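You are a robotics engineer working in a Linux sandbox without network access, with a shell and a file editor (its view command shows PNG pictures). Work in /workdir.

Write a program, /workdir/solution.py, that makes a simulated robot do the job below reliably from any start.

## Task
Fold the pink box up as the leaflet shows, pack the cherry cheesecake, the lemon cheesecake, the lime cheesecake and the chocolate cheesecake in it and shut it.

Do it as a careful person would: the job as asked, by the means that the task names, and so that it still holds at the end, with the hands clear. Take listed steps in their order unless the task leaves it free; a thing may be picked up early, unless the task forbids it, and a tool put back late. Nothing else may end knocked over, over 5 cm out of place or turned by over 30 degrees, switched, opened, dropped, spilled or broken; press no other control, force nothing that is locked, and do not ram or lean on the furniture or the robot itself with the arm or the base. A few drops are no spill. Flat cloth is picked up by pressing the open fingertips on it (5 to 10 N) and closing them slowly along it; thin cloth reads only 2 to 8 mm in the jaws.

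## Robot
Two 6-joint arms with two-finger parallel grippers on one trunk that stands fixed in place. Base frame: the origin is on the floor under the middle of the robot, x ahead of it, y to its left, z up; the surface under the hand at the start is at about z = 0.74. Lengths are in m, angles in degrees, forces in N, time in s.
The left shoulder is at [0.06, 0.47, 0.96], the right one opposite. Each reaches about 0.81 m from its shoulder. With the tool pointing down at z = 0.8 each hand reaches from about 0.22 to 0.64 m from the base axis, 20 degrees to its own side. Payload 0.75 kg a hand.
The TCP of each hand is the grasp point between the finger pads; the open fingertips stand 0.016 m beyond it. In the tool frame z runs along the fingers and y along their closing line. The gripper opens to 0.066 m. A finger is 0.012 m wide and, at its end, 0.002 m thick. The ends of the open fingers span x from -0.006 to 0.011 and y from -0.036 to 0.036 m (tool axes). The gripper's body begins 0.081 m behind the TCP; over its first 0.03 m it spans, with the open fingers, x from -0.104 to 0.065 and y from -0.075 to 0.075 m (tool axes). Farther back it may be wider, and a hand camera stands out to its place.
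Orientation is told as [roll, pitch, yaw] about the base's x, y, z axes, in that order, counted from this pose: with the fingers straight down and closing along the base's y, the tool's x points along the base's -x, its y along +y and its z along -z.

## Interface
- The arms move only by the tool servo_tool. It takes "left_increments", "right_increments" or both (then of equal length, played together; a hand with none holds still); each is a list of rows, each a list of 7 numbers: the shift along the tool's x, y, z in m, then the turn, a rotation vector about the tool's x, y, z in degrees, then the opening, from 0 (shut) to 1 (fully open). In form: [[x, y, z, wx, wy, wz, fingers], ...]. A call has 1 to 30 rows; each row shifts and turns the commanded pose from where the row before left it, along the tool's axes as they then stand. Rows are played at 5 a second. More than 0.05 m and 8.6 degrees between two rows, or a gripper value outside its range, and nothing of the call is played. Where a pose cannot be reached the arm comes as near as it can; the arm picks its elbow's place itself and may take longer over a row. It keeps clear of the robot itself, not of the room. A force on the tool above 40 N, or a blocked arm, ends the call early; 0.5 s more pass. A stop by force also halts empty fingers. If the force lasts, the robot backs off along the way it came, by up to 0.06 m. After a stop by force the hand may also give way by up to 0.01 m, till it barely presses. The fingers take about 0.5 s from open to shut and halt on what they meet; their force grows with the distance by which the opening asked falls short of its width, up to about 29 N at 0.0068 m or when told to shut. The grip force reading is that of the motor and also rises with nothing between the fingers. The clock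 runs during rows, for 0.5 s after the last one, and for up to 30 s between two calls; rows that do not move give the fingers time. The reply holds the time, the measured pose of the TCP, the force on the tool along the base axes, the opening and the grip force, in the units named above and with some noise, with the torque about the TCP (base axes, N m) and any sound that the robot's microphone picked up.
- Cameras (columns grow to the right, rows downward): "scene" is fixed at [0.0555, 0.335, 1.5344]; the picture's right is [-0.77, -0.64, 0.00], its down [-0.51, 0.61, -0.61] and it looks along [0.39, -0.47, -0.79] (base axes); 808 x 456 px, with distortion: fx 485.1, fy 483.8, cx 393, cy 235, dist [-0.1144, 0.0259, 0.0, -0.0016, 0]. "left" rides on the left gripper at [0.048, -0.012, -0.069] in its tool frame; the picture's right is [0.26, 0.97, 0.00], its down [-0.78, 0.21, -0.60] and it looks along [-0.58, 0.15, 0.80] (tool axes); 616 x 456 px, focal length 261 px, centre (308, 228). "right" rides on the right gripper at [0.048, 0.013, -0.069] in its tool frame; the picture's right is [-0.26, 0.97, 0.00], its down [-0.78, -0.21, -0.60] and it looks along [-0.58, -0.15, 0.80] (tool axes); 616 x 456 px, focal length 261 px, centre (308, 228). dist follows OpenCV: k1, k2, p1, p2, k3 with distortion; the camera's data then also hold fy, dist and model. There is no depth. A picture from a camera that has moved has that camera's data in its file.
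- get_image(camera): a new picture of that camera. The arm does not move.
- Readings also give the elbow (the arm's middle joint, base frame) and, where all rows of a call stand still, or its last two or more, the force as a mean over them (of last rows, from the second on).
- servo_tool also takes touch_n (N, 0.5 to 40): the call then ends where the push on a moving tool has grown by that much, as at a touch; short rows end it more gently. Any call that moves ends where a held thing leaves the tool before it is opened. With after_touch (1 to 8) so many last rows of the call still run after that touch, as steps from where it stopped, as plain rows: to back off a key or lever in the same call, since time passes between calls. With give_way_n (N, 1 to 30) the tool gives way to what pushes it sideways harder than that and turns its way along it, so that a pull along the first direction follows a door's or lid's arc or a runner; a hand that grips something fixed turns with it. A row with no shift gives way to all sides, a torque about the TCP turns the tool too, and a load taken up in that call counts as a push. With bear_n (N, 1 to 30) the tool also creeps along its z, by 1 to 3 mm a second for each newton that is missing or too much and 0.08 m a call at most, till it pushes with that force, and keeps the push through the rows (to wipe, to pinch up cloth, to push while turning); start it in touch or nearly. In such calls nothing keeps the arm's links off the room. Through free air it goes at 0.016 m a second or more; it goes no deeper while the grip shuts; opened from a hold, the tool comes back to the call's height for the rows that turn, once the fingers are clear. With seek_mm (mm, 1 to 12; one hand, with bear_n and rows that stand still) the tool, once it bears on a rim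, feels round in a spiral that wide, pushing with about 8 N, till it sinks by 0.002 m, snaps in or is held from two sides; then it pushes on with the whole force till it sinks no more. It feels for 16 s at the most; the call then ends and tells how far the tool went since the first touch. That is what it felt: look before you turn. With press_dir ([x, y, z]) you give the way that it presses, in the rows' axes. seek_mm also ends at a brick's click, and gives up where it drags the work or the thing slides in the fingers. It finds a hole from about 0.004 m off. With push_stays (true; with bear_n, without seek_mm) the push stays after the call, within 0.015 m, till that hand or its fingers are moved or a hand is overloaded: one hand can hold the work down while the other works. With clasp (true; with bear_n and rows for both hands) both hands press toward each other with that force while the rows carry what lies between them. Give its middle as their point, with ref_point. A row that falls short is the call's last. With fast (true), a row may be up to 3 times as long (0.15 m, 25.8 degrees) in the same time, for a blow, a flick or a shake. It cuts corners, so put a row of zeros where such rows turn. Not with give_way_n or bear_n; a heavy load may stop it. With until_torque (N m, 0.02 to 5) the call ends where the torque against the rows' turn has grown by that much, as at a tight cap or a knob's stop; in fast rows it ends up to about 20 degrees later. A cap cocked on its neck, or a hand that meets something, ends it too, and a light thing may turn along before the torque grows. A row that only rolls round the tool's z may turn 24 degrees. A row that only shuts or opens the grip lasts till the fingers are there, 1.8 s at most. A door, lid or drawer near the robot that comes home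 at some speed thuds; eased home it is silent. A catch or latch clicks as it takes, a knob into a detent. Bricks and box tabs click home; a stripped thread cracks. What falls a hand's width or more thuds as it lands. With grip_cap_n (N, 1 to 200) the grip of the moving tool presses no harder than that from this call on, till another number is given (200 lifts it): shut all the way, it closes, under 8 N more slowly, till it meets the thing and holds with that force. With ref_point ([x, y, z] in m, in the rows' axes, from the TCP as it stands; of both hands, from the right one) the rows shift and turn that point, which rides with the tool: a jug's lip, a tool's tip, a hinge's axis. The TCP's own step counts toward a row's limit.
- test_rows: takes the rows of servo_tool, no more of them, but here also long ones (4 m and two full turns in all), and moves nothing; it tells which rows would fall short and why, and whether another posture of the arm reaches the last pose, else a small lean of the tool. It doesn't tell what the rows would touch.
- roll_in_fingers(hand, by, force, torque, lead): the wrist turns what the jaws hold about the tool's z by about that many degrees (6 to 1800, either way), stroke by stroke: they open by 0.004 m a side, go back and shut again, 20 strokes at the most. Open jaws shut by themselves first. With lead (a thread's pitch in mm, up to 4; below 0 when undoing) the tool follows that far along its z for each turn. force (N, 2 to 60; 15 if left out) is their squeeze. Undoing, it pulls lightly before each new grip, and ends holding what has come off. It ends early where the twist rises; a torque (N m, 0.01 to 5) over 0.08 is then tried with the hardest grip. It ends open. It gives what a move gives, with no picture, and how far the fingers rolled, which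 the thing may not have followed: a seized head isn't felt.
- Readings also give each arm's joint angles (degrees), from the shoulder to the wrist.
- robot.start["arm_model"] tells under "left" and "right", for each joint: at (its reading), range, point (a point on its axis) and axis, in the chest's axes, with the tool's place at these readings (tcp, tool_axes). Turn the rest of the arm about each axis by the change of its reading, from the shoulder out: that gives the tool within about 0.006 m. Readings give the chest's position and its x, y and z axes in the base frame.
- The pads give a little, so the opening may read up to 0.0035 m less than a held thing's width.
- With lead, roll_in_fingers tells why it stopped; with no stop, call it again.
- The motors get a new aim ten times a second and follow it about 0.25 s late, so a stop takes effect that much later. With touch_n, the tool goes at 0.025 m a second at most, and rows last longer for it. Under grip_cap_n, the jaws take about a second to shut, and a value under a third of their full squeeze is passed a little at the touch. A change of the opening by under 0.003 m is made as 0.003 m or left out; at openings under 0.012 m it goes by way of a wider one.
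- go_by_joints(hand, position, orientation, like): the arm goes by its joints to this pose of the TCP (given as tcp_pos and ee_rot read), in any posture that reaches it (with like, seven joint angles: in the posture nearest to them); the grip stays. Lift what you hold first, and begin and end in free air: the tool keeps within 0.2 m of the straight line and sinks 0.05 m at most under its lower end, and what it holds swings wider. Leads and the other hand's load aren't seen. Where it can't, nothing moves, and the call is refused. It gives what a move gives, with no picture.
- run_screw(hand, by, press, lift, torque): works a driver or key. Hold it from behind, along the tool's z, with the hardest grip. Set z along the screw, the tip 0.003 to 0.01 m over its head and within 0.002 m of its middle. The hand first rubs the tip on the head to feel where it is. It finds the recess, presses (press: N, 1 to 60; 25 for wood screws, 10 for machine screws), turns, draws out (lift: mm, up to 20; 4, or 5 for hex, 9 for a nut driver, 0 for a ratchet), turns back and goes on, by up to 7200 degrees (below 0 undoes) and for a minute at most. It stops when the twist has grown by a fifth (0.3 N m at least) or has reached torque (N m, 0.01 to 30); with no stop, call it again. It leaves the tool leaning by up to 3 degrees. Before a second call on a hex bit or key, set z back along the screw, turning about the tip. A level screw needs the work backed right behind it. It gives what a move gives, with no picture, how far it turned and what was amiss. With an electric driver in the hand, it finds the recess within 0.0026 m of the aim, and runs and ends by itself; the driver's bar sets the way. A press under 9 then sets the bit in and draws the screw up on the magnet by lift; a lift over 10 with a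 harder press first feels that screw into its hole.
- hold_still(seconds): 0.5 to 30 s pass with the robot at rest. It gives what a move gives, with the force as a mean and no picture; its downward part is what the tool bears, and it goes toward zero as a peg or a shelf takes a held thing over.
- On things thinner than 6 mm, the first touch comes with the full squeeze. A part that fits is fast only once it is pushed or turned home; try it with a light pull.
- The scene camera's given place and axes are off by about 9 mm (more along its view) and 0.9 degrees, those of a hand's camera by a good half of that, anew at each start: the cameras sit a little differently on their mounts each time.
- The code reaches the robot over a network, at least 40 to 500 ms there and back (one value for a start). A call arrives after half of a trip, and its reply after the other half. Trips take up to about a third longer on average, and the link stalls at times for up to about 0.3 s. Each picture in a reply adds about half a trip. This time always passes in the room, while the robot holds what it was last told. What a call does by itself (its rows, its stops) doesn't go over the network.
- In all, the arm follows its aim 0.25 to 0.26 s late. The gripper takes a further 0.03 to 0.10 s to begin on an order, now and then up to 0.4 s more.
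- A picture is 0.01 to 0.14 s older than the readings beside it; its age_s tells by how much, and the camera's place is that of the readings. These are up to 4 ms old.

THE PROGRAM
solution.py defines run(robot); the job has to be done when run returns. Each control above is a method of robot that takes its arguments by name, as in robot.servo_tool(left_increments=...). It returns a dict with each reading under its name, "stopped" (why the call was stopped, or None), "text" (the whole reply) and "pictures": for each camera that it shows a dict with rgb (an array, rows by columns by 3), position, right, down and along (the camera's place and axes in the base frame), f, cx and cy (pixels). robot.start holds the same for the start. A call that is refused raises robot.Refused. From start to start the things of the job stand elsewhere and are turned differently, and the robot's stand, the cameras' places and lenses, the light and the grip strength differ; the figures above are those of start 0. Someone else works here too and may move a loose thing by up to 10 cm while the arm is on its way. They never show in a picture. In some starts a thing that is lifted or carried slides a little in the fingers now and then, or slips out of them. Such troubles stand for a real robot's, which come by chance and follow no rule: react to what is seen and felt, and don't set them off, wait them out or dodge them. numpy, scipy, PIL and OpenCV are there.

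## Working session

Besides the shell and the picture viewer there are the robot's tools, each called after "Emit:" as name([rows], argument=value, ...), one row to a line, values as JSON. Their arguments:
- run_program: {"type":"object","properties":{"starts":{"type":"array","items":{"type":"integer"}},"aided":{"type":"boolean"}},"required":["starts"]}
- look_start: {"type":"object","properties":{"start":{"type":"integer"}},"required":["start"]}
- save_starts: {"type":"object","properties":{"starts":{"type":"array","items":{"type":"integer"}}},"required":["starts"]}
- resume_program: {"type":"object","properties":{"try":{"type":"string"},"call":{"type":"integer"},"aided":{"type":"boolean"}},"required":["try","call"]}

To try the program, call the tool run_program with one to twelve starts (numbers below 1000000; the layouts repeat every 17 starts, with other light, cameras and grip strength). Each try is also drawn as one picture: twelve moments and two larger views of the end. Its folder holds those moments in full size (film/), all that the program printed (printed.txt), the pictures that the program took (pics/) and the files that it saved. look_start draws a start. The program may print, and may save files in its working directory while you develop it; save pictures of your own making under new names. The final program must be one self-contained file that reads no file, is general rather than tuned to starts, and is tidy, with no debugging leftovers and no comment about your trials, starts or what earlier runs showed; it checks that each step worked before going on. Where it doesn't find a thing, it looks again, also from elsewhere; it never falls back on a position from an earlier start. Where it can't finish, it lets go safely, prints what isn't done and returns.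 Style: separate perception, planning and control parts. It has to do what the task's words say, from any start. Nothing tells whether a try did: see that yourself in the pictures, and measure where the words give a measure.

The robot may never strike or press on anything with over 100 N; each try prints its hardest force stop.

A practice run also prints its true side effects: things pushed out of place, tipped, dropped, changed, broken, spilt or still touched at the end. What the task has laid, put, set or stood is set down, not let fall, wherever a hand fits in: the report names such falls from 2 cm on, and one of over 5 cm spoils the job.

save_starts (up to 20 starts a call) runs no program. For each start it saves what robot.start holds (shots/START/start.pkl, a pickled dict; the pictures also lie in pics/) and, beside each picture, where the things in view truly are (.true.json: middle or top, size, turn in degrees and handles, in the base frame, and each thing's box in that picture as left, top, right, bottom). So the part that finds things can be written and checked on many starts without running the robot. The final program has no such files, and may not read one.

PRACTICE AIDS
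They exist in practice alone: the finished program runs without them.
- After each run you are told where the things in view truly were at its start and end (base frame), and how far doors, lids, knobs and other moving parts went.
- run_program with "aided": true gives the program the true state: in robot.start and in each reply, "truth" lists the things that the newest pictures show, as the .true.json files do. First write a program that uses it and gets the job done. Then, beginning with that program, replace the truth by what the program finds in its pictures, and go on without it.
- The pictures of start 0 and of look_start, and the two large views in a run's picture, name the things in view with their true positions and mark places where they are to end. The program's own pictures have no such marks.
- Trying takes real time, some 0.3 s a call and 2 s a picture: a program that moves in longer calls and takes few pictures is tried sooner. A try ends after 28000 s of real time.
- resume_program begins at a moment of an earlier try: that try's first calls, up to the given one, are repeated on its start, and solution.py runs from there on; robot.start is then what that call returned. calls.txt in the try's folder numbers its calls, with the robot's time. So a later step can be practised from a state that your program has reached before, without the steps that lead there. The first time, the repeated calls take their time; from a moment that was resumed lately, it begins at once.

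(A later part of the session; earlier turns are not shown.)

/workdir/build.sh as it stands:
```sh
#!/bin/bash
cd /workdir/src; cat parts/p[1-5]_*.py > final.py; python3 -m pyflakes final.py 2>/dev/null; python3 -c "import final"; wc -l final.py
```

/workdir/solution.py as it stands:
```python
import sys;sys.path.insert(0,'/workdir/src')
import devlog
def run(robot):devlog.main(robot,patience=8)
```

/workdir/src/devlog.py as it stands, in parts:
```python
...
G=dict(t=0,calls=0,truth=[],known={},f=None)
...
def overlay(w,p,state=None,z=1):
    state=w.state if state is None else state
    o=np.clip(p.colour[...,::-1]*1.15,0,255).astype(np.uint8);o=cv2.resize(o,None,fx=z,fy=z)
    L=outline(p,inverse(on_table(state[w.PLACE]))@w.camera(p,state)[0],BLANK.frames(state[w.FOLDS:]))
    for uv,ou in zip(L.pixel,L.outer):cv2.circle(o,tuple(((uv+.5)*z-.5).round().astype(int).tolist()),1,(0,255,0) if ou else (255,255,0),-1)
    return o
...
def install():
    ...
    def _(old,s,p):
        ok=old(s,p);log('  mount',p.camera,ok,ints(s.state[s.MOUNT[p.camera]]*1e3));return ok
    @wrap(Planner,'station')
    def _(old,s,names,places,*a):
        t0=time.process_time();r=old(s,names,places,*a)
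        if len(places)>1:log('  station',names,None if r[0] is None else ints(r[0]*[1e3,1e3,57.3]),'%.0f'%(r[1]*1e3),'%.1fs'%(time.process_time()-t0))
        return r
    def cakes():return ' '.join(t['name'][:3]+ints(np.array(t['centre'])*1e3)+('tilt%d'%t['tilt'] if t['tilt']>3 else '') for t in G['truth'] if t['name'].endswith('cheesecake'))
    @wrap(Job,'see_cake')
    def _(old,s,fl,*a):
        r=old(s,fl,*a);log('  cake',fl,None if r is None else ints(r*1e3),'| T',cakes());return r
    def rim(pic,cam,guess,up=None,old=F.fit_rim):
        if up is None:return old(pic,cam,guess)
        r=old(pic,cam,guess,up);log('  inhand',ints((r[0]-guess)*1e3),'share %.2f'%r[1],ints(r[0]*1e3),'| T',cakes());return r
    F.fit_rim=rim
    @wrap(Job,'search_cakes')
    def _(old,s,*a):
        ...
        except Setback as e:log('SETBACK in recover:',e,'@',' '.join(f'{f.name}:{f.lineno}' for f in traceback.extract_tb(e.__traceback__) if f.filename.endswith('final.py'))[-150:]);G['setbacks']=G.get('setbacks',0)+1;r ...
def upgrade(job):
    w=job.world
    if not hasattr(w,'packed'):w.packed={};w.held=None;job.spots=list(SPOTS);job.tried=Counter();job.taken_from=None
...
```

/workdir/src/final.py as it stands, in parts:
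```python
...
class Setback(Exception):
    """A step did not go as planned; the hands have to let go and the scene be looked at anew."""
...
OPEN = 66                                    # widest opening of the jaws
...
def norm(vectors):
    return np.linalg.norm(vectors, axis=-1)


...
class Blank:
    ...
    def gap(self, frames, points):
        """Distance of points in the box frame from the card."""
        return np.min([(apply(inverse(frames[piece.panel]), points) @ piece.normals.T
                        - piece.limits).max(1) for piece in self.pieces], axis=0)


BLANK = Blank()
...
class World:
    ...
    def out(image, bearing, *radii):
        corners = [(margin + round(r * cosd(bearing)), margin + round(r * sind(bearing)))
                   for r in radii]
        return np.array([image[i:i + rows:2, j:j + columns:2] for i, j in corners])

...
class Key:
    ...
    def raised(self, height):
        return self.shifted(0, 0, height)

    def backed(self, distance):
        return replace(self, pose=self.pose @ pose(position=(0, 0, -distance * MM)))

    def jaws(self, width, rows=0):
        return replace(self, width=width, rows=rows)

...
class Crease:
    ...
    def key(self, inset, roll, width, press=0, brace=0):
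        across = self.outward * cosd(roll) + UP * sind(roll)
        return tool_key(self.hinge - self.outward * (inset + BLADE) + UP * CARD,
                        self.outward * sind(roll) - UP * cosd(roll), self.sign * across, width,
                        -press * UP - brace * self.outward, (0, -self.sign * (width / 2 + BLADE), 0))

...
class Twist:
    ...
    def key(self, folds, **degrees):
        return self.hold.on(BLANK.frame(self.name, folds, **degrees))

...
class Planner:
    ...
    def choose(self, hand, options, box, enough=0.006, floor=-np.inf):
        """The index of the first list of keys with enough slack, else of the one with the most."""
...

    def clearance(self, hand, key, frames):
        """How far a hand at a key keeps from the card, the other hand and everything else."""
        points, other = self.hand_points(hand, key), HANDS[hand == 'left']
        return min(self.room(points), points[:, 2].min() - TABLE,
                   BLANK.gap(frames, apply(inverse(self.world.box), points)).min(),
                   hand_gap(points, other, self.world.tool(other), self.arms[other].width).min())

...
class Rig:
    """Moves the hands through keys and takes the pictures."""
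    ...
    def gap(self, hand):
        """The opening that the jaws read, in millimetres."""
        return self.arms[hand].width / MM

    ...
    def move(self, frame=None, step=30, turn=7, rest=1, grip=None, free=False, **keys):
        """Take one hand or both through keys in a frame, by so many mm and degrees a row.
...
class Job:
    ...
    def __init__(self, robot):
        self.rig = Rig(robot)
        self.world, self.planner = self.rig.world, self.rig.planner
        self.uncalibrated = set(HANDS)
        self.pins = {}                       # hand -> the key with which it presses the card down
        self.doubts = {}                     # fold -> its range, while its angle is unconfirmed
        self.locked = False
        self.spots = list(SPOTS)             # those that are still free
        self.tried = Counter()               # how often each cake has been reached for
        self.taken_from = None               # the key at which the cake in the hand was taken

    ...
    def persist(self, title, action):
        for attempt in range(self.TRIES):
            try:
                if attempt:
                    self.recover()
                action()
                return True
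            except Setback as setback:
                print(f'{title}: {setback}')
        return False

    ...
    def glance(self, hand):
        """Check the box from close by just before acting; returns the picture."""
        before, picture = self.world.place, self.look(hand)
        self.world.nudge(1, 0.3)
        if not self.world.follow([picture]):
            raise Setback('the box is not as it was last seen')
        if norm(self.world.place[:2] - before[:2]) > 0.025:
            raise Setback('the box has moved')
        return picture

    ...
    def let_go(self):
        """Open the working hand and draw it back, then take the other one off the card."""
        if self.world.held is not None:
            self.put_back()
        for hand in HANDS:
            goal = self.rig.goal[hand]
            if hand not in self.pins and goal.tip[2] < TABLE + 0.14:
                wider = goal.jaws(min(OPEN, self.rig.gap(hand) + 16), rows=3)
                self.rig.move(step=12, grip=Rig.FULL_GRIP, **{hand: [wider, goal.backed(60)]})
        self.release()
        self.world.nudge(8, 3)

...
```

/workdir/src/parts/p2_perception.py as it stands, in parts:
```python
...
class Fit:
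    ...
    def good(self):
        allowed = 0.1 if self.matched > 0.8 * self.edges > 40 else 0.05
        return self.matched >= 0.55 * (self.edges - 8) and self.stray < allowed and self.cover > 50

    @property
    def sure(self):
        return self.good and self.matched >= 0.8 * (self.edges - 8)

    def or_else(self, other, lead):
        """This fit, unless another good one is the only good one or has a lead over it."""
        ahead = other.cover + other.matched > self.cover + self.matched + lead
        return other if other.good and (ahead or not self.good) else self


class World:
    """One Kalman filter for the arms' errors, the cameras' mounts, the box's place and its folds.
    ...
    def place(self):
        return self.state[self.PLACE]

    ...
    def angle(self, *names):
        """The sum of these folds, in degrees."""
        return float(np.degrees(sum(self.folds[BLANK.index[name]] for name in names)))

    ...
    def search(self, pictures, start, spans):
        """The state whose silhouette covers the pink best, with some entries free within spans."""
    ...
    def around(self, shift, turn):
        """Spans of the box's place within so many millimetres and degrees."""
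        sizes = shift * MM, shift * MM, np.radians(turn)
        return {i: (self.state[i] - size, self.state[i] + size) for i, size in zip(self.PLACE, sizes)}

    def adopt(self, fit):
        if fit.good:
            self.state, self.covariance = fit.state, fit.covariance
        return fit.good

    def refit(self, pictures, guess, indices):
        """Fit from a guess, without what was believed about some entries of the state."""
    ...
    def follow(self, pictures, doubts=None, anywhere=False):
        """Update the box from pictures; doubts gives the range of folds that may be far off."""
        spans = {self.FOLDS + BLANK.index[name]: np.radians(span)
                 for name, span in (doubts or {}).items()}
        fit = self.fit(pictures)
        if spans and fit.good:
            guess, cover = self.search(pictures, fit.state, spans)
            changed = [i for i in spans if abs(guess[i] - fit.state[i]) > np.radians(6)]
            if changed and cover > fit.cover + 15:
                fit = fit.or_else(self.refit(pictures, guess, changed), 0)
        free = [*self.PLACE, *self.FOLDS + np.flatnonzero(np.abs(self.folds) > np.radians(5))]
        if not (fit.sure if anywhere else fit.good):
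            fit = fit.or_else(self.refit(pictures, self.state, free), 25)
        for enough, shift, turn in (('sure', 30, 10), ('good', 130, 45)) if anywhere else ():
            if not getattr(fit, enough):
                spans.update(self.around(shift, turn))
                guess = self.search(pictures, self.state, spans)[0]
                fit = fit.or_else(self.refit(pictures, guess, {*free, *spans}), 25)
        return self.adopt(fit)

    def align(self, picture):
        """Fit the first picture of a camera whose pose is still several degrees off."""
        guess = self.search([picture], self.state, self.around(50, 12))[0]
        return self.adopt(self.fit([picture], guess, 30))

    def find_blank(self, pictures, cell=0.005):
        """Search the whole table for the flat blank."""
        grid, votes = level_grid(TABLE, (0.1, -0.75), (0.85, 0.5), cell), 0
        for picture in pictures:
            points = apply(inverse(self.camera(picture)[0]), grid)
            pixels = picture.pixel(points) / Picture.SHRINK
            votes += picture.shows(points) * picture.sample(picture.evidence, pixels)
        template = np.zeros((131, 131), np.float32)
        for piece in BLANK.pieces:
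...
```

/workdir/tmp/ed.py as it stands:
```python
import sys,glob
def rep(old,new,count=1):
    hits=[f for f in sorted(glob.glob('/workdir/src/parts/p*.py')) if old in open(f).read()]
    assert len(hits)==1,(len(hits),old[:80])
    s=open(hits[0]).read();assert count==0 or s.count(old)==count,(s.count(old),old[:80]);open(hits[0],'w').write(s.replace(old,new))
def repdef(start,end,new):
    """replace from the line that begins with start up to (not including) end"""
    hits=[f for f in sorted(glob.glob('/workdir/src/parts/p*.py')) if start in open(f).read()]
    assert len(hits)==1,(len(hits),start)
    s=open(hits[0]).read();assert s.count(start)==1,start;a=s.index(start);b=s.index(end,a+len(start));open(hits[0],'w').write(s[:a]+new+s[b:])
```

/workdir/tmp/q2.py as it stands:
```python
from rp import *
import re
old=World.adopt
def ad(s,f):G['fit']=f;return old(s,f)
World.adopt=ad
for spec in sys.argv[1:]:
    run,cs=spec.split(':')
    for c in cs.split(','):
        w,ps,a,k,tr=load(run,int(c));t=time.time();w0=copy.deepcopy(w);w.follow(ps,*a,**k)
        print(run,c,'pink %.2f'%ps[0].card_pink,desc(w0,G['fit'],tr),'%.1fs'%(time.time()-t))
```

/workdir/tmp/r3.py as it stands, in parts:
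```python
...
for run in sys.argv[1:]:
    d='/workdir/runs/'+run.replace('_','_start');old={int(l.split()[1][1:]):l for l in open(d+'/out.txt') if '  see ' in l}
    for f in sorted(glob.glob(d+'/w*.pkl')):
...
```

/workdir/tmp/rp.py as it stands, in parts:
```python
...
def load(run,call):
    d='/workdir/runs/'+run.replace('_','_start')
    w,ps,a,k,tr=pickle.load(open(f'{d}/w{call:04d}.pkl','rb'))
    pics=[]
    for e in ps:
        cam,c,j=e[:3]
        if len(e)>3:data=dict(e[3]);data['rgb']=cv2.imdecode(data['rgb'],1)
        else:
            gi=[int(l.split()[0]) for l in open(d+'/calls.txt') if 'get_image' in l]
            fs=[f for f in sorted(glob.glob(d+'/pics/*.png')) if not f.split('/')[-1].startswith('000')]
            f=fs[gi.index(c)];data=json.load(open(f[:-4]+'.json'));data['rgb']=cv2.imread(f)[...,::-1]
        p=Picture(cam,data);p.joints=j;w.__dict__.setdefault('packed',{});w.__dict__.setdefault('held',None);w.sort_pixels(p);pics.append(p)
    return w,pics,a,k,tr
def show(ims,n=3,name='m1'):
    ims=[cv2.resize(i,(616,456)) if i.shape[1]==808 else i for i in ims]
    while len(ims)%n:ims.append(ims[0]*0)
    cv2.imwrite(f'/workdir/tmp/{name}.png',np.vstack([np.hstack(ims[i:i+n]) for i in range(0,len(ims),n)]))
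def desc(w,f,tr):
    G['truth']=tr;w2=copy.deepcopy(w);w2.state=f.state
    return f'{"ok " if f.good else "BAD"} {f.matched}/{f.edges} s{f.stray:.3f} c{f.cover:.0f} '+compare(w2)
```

View /workdir/tmp/m1.png

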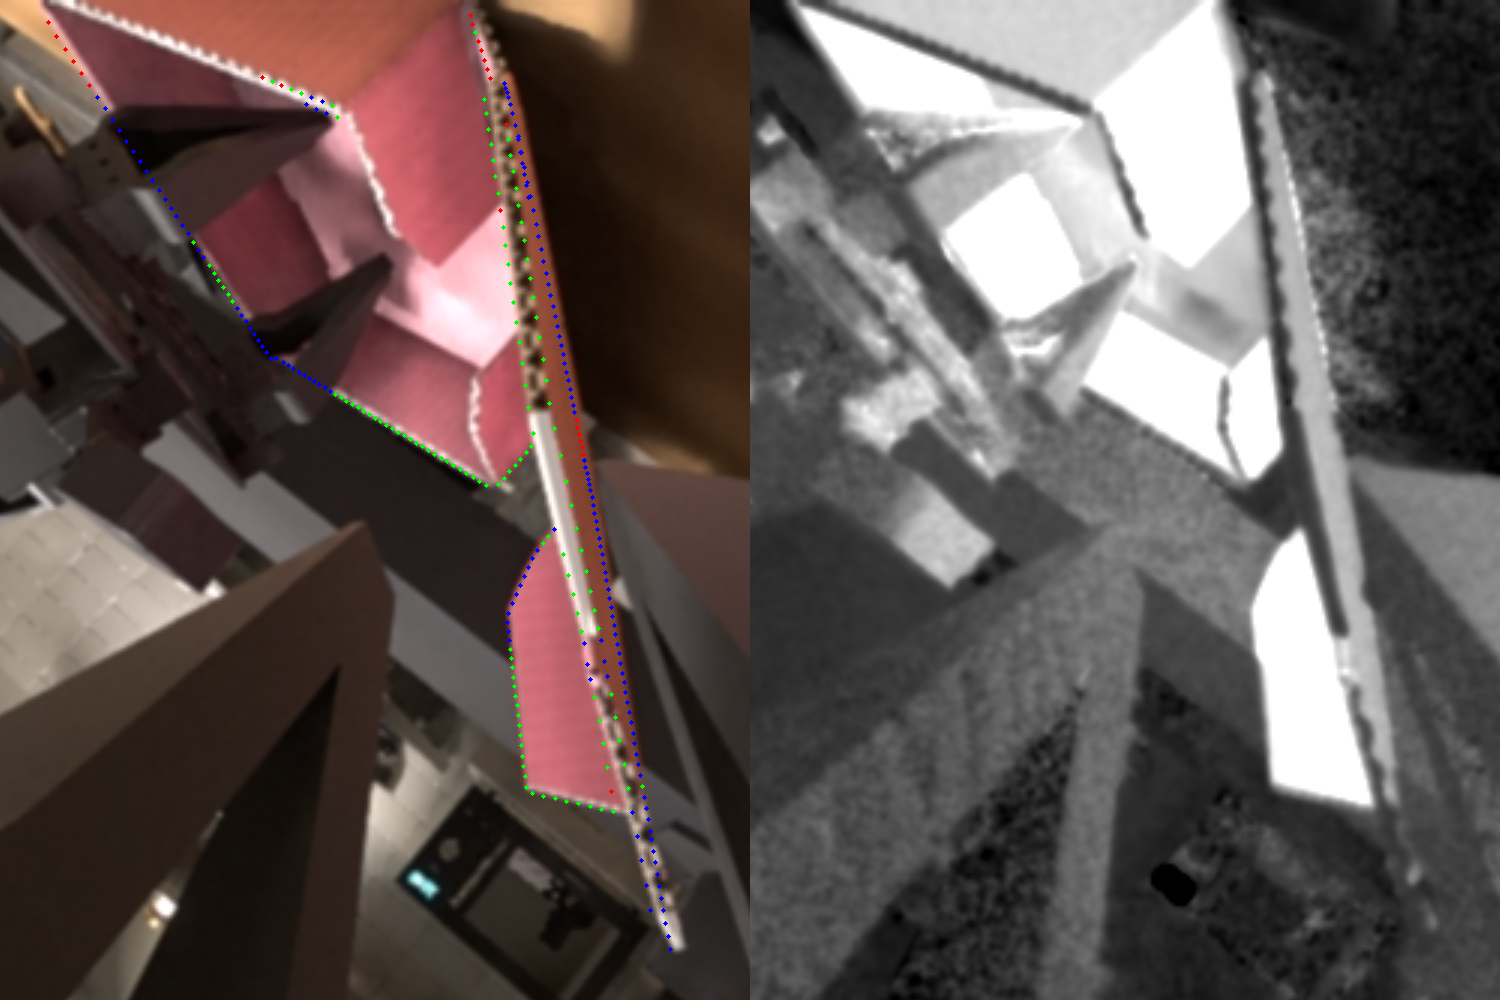

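```bash
cd /workdir/tmp; cat > e2.py <<'E'
from ed import *
rep('''        allowed = 0.1 if self.matched > 0.8 * self.edges > 40 else 0.05
        return self.matched >= 0.55 * (self.edges - 8) and self.stray < allowed and self.cover > 50
''','''        share = np.interp(self.stray, (0.002, 0.01, 0.05, 0.1), (0.42, 0.55, 0.6, 0.85))
        return self.matched >= share * (self.edges - 8) and self.stray < 0.1 and self.cover > 50
''')
rep('''                wider = goal.jaws(min(OPEN, self.rig.gap(hand) + 16), rows=3)
                self.rig.move(step=12, grip=Rig.FULL_GRIP, **{hand: [wider, goal.backed(60)]})
''','''                wider = goal.jaws(min(OPEN, self.rig.gap(hand) + 16), rows=3)
                self.rig.move(step=12, grip=Rig.FULL_GRIP,
                              **{hand: [wider, self.planner.retreat(hand, wider)]})
''')
rep('''    def clearance(self, hand, key, frames):''','''    def retreat(self, hand, key):
        """A key back along the fingers, as far as there is reach and room for it."""
        options = [key.backed(distance).raised(rise)
                   for distance, rise in ((60, 0), (45, 15), (30, 15), (15, 15), (0, 0))]
        return options[self.choose(hand, [[option] for option in options], np.eye(4), -0.004)[0]]

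    def clearance(self, hand, key, frames):''')
rep('''        if not self.world.follow([picture]):
            raise Setback('the box is not as it was last seen')
''','''        if not self.world.follow([picture]) and not self.confirmed:
            raise Setback('the box is not as it was last seen')
''')
rep('''        for attempt in range(self.TRIES):
            try:
''','''        for attempt in range(self.TRIES):
            self.confirmed = attempt >= self.TRIES // 2
            try:
''')
rep('''        self.locked = False
        self.spots''','''        self.locked = False
        self.confirmed = False               # whether the wide view outweighs a close one that fails
        self.spots''')
E
python3 e2.py; ../build.sh; sed -i 's/^def upgrade(job):/def upgrade(job):\n    job.__dict__.setdefault("confirmed",False)/' ../src/devlog.py
cat > q4.py <<'E'
from rp import *
import re
old=World.adopt
def ad(s,f):G['fit']=f;return old(s,f)
World.adopt=ad
for run in sys.argv[1:]:
    d='/workdir/runs/'+run.replace('_','_start');n=0;T=0
    for l in open(d+'/out.txt'):
        m=re.match(r'\s*\d+ c(\d+)\s+see (\S+) (\w) (ok|BAD) (\d+)/(\d+) s(\S+) c(\S+) \S+ E\[(\S+) (\S+) (\S+)\]',l)
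        if not m or 'survey' in m[2] or 'see_cake' in m[2]:continue
        c=int(m[1])
        try:w,ps,a,k,tr=load(run,c)
        except FileNotFoundError:continue
        t=time.time();w0=copy.deepcopy(w);ok=w.follow(ps,*a,**k);f=G['fit'];n+=1;T+=time.time()-t
        dp=norm(w.place[:2]*1e3-[float(m[9]),float(m[10])])
        if ok!=(m[4]=='ok') or dp>1.8 or abs(f.matched/max(1,f.edges)-int(m[5])/max(1,int(m[6])))>0.12:
            print(run,c,m[2][-20:],'was',m[4],m[5]+'/'+m[6],m[7],m[9],m[10],'now',desc(w0,f,tr)[:150],flush=True)
    print(run,n,'looks %.0fs'%T,flush=True)
E
(python3 q4.py 062_19 062_22 062_27 062_29 > q4a.txt 2>&1 &) ; python3 q4.py 062_32 062_34 062_37 062_40 > q4b.txt 2>&1; sleep 20; cat q4a.txt q4b.txt | cut -c1-230
```

```text
2604 final.py
062_19 228 nt.crease_up.inspect was ok 184/205 0.000 329 -261 now ok  155/204 s0.002 c2391 E[330 -264 184] sR80 sL81 bR90 bL87 fR87 fL80 I41 | T[322 -269 183] OFF I14
062_19 78 looks 23s
062_22 248 nt.crease_up.inspect was ok 106/198 0.025 320 -218 now ok  185/210 s0.000 c2595 E[321 -235 184] sR83 sL82 bR90 bL90 fR87 fL87 I5 | T[319 -233 183]
062_22 254 recover.inspect was ok 118/202 0.011 313 -230 now ok  168/229 s0.000 c3310 E[320 -231 183] sR82 sL82 bR85 bL85 fR90 fL88 I3 | T[319 -233 183] OFF bL90 bR89
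062_22 267 nt.crease_up.inspect was ok 136/185 0.000 316 -244 now ok  186/210 s0.000 c2582 E[318 -249 183] sR82 sL82 bR74 bL76 fR87 fL87 I8 | T[317 -247 183] OFF bL90
062_22 276 lide_by_side.inspect was ok 159/248 0.001 322 -212 now ok  208/249 s0.000 c3302 E[323 -219 183] sR82 sL82 bR89 bL89 fR86 fL85 I11 | T[321 -220 183]
062_22 84 looks 27s
062_27 376 twist.aim.glance was BAD 98/128 0.053 329 -133 now ok  87/116 s0.002 c593 E[329 -133 192] sR88 sL89 bR91 bL90 fR90 fL90 wR95 wL96 F90 T76 I102 B41 | T[328 -128 192] OFF P-7
062_27 87 looks 23s
062_29 300 twist.aim.glance was BAD 23/283 0.004 327 -120 now ok  98/207 s0.000 c967 E[328 -119 192] sR89 sL90 bR92 bL90 fR90 fL90 wR92 F90 T76 I102 B38 L5 | T[327 -115 192]
062_29 52 looks 14s
062_32 72 looks 19s
062_34 65 looks 20s
062_37 65 looks 20s
062_40 72 looks 25s
```

```bash
cd /workdir/tmp; grep -E " c22[0-9] | c23[0-9] " ../runs/062_start19/out.txt | grep see | cut -c1-200; cat > q5.py <<'E'
from rp import *
w,ps,a,k,tr=load('062_19',228);p=ps[0];ims=[overlay(w,p)]
print(a,k,p.card_pink,w.angle('inner'),np.degrees(np.sqrt(w.covariance.diagonal()[w.FOLDS+BLANK.index['inner']])))
old=World.fit
def fit(s,*a,**k):
    f=old(s,*a,**k);print(desc(s,f,tr));ims.append(overlay(s,p,f.state));return f
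World.fit=fit
w.follow(ps,*a,**k);show(ims[:3])
E
python3 q5.py
```

```text
 612 c228   see raise_front.crease_up.inspect r ok 184/205 s0.000 c2408 2.3s E[329 -261 183] sR80 sL81 bR90 bL87 fR88 fL81 I11 | T[322 -269 183]
 622 c231   see slide_by_side.aim.glance r ok 68/88 s0.001 c4130 0.1s E[330 -262 184] sR80 sL80 bR90 bL87 fR87 fL82 I13 | T[322 -269 183]
 634 c237   see bring_box.slide_by_side.inspect r ok 205/245 s0.000 c3432 0.3s E[322 -230 183] sR80 sL82 bR90 bL87 fR87 fL81 I13 | T[313 -236 183]
 639 c239   see crease_up.pinch.glance r ok 90/94 s0.000 c7015 0.2s E[322 -230 183] sR80 sL81 bR90 bL87 fR86 fL80 I14 | T[313 -236 183]
({'inner': (0, 110)},) {'anywhere': True} 0.19999999999999996 26.987906271770864 8.050420767811794
BAD 31/203 s0.122 c1978 E[327 -233 183] sR80 sL81 bR90 bL87 fR88 fL84 I25 | T[322 -269 183] OFF fL79 I14
BAD 50/183 s0.070 c2157 E[329 -245 183] sR80 sL80 bR90 bL87 fR104 fL75 I22 | T[322 -269 183] OFF fR86 fL79 I14
ok  155/204 s0.002 c2391 E[330 -264 184] sR80 sL81 bR90 bL87 fR87 fL80 I41 | T[322 -269 183] OFF I14
```

View /workdir/tmp/m1.png

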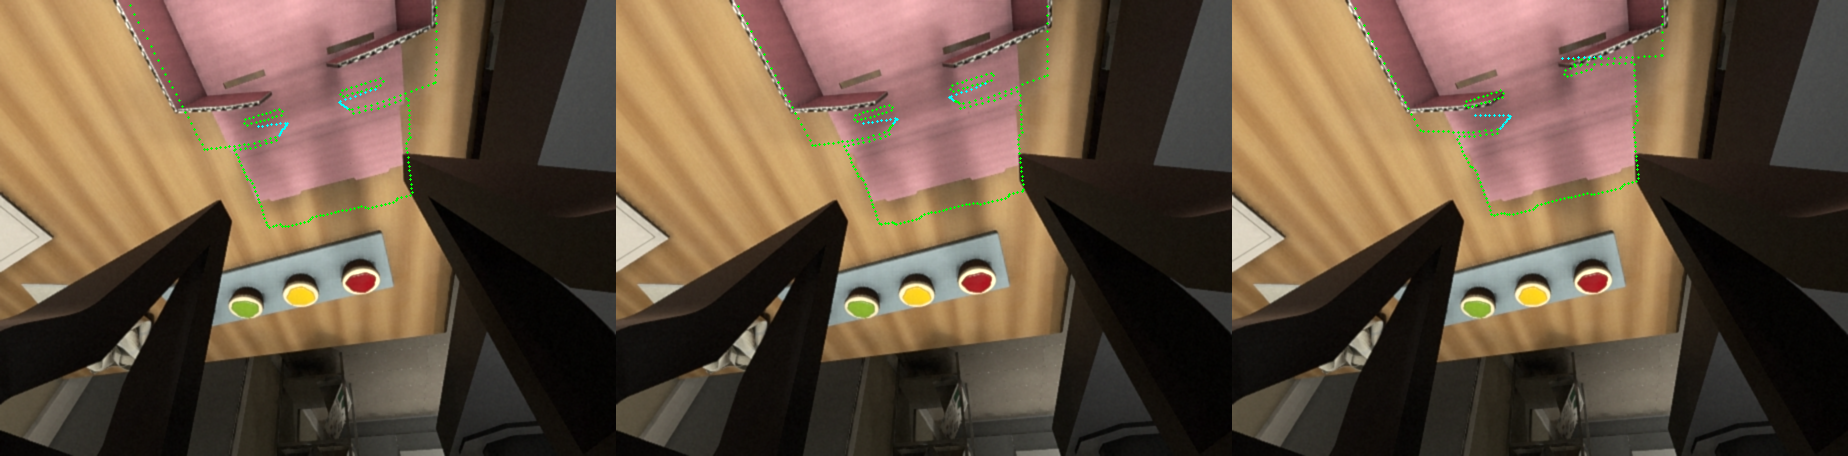

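```bash
cd /workdir/tmp; cat > e3.py <<'E'
from ed import *
repdef('''        fit = self.fit(pictures)
        if spans and fit.good:''','''    def align(''','''        fit = self.fit(pictures)
        if spans and fit.good:
            guess, cover = self.search(pictures, fit.state, spans)
            changed = [i for i in spans if abs(guess[i] - fit.state[i]) > np.radians(6)]
            if changed and cover > fit.cover + 15:
                fit = fit.or_else(self.refit(pictures, guess, changed), 0)
        free = {*self.PLACE, *self.FOLDS + np.flatnonzero(np.abs(self.folds) > np.radians(5))}
        if not (fit.sure if anywhere else fit.good):
            fit = fit.or_else(self.refit(pictures, self.state, free), 25)
        return self.adopt(self.fit_widely(pictures, fit, spans, {*free, *spans}) if anywhere else fit)

    def fit_widely(self, pictures, fit, spans, free):
        """Try to better an unsure fit from other places of the box and other angles within spans."""
        def from_elsewhere(shift, turn):
            guess = self.search(pictures, self.state, {**self.around(shift, turn), **spans})[0]
            return self.refit(pictures, guess, free)

        if not fit.sure:
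            fit = fit.or_else(from_elsewhere(30, 10), 25)
        if not fit.good:
            fit = from_elsewhere(130, 45)
        for index, span in spans.items():
            for angle in np.linspace(*span, 6) if fit.good and not fit.sure else ():
                guess = fit.state.copy()
                guess[index] = angle
                fit = fit.or_else(self.refit(pictures, guess, free), 20)
        return fit

''')
rep("return self.good and self.matched >= 0.8 * (self.edges - 8)","return self.good and self.matched >= 0.82 * (self.edges - 8)")
E
python3 e3.py; ../build.sh; python3 q2.py 062_19:228 062_22:248,254,276 061_24:79 | cut -c1-200
sed -i "s/if not m or 'survey' in m\[2\] or 'see_cake' in m\[2\]:continue/if not m or 'survey' in m[2] or 'inspect' not in m[2]:continue/" q4.py
(python3 q4.py 062_19 062_22 062_27 062_29 061_18 061_31 > q4a.txt 2>&1 &) ; python3 q4.py 062_32 062_34 062_37 062_40 061_24 > q4b.txt 2>&1; sleep 30; cat q4a.txt q4b.txt | cut -c1-230
```

```text
2616 final.py
062_19 228 pink 0.20 ok  183/205 s0.000 c2417 E[330 -265 184] sR80 sL81 bR90 bL87 fR87 fL80 I10 | T[322 -269 183] OFF I14 1.7s
062_22 248 pink 0.24 ok  185/210 s0.000 c2595 E[321 -235 184] sR83 sL82 bR90 bL90 fR87 fL87 I5 | T[319 -233 183] 0.2s
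062_22 254 pink 0.24 ok  168/229 s0.000 c3310 E[320 -231 183] sR82 sL82 bR85 bL85 fR90 fL88 I3 | T[319 -233 183] OFF bL90 bR89 1.3s
062_22 276 pink 0.24 ok  208/249 s0.000 c3302 E[323 -219 183] sR82 sL82 bR89 bL89 fR86 fL85 I11 | T[321 -220 183] 0.3s
061_24 79 pink 0.28 ok  165/175 s0.000 c3696 E[324 -175 175] sL83 | T[323 -176 174] 0.4s
062_19 228 nt.crease_up.inspect was ok 184/205 0.000 329 -261 now ok  183/205 s0.000 c2417 E[330 -265 184] sR80 sL81 bR90 bL87 fR87 fL80 I10 | T[322 -269 183] OFF I14
062_19 35 looks 15s
062_22 226 nt.crease_up.inspect was ok 148/206 0.003 322 -246 now ok  180/208 s0.000 c2378 E[323 -249 183] sR82 sL81 bR90 bL90 fR88 fL87 | T[321 -246 183]
062_22 248 nt.crease_up.inspect was ok 106/198 0.025 320 -218 now ok  185/210 s0.000 c2595 E[321 -235 184] sR83 sL82 bR90 bL90 fR87 fL87 I5 | T[319 -233 183]
062_22 254 recover.inspect was ok 118/202 0.011 313 -230 now ok  168/229 s0.000 c3310 E[320 -231 183] sR82 sL82 bR85 bL85 fR90 fL88 I3 | T[319 -233 183] OFF bL90 bR89
062_22 267 nt.crease_up.inspect was ok 136/185 0.000 316 -244 now ok  186/210 s0.000 c2582 E[318 -249 183] sR82 sL82 bR74 bL76 fR87 fL87 I8 | T[317 -247 183] OFF bL90
062_22 276 lide_by_side.inspect was ok 159/248 0.001 322 -212 now ok  208/249 s0.000 c3302 E[323 -219 183] sR82 sL82 bR89 bL89 fR86 fL85 I11 | T[321 -220 183]
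062_22 38 looks 18s
062_27 39 looks 19s
062_29 23 looks 18s
061_18 32 looks 15s
061_31 37 looks 13s
062_32 32 looks 13s
062_34 29 looks 13s
062_37 29 looks 14s
062_40 32 looks 26s
061_24 79 recover.inspect was ok 107/187 0.001 331 -175 now ok  165/175 s0.000 c3696 E[324 -175 175] sL83 | T[323 -176 174]
061_24 28 looks 16s
```

```bash
cd /workdir; head -40 src/final.py; cp src/final.py solution.py; cp src/final.py tmp/final_063.py
```

```text
"""Fold the pink box up, pack the four cheesecakes in it and shut it.

The file has five parts: models, perception, planning, control and the job itself.

The box frame has its origin under the middle of the box's base. Its x axis points to the right
side, its y axis to the back wall and the lid, its z axis up. Poses and the world's state are in
metres and radians. Dimensions and planned moves are written in millimetres and degrees.
"""
import contextlib
import functools
import itertools
import re
from collections import Counter, namedtuple
from dataclasses import dataclass, replace

import cv2
import numpy as np
from scipy.spatial import ConvexHull
from scipy.spatial.transform import Rotation


class Setback(Exception):
    """A step did not go as planned; the hands have to let go and the scene be looked at anew."""


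class Unreachable(Setback):
    """An arm cannot take a pose."""


class Refusal(Setback):
    """The robot did not take a call, and nothing has moved."""


class Slipped(Setback):
    """What the fingers held has left them."""


# ==================================================================================================
# Models: rigid motions, the arms, the hands and the card blank
# ==================================================================================================
```

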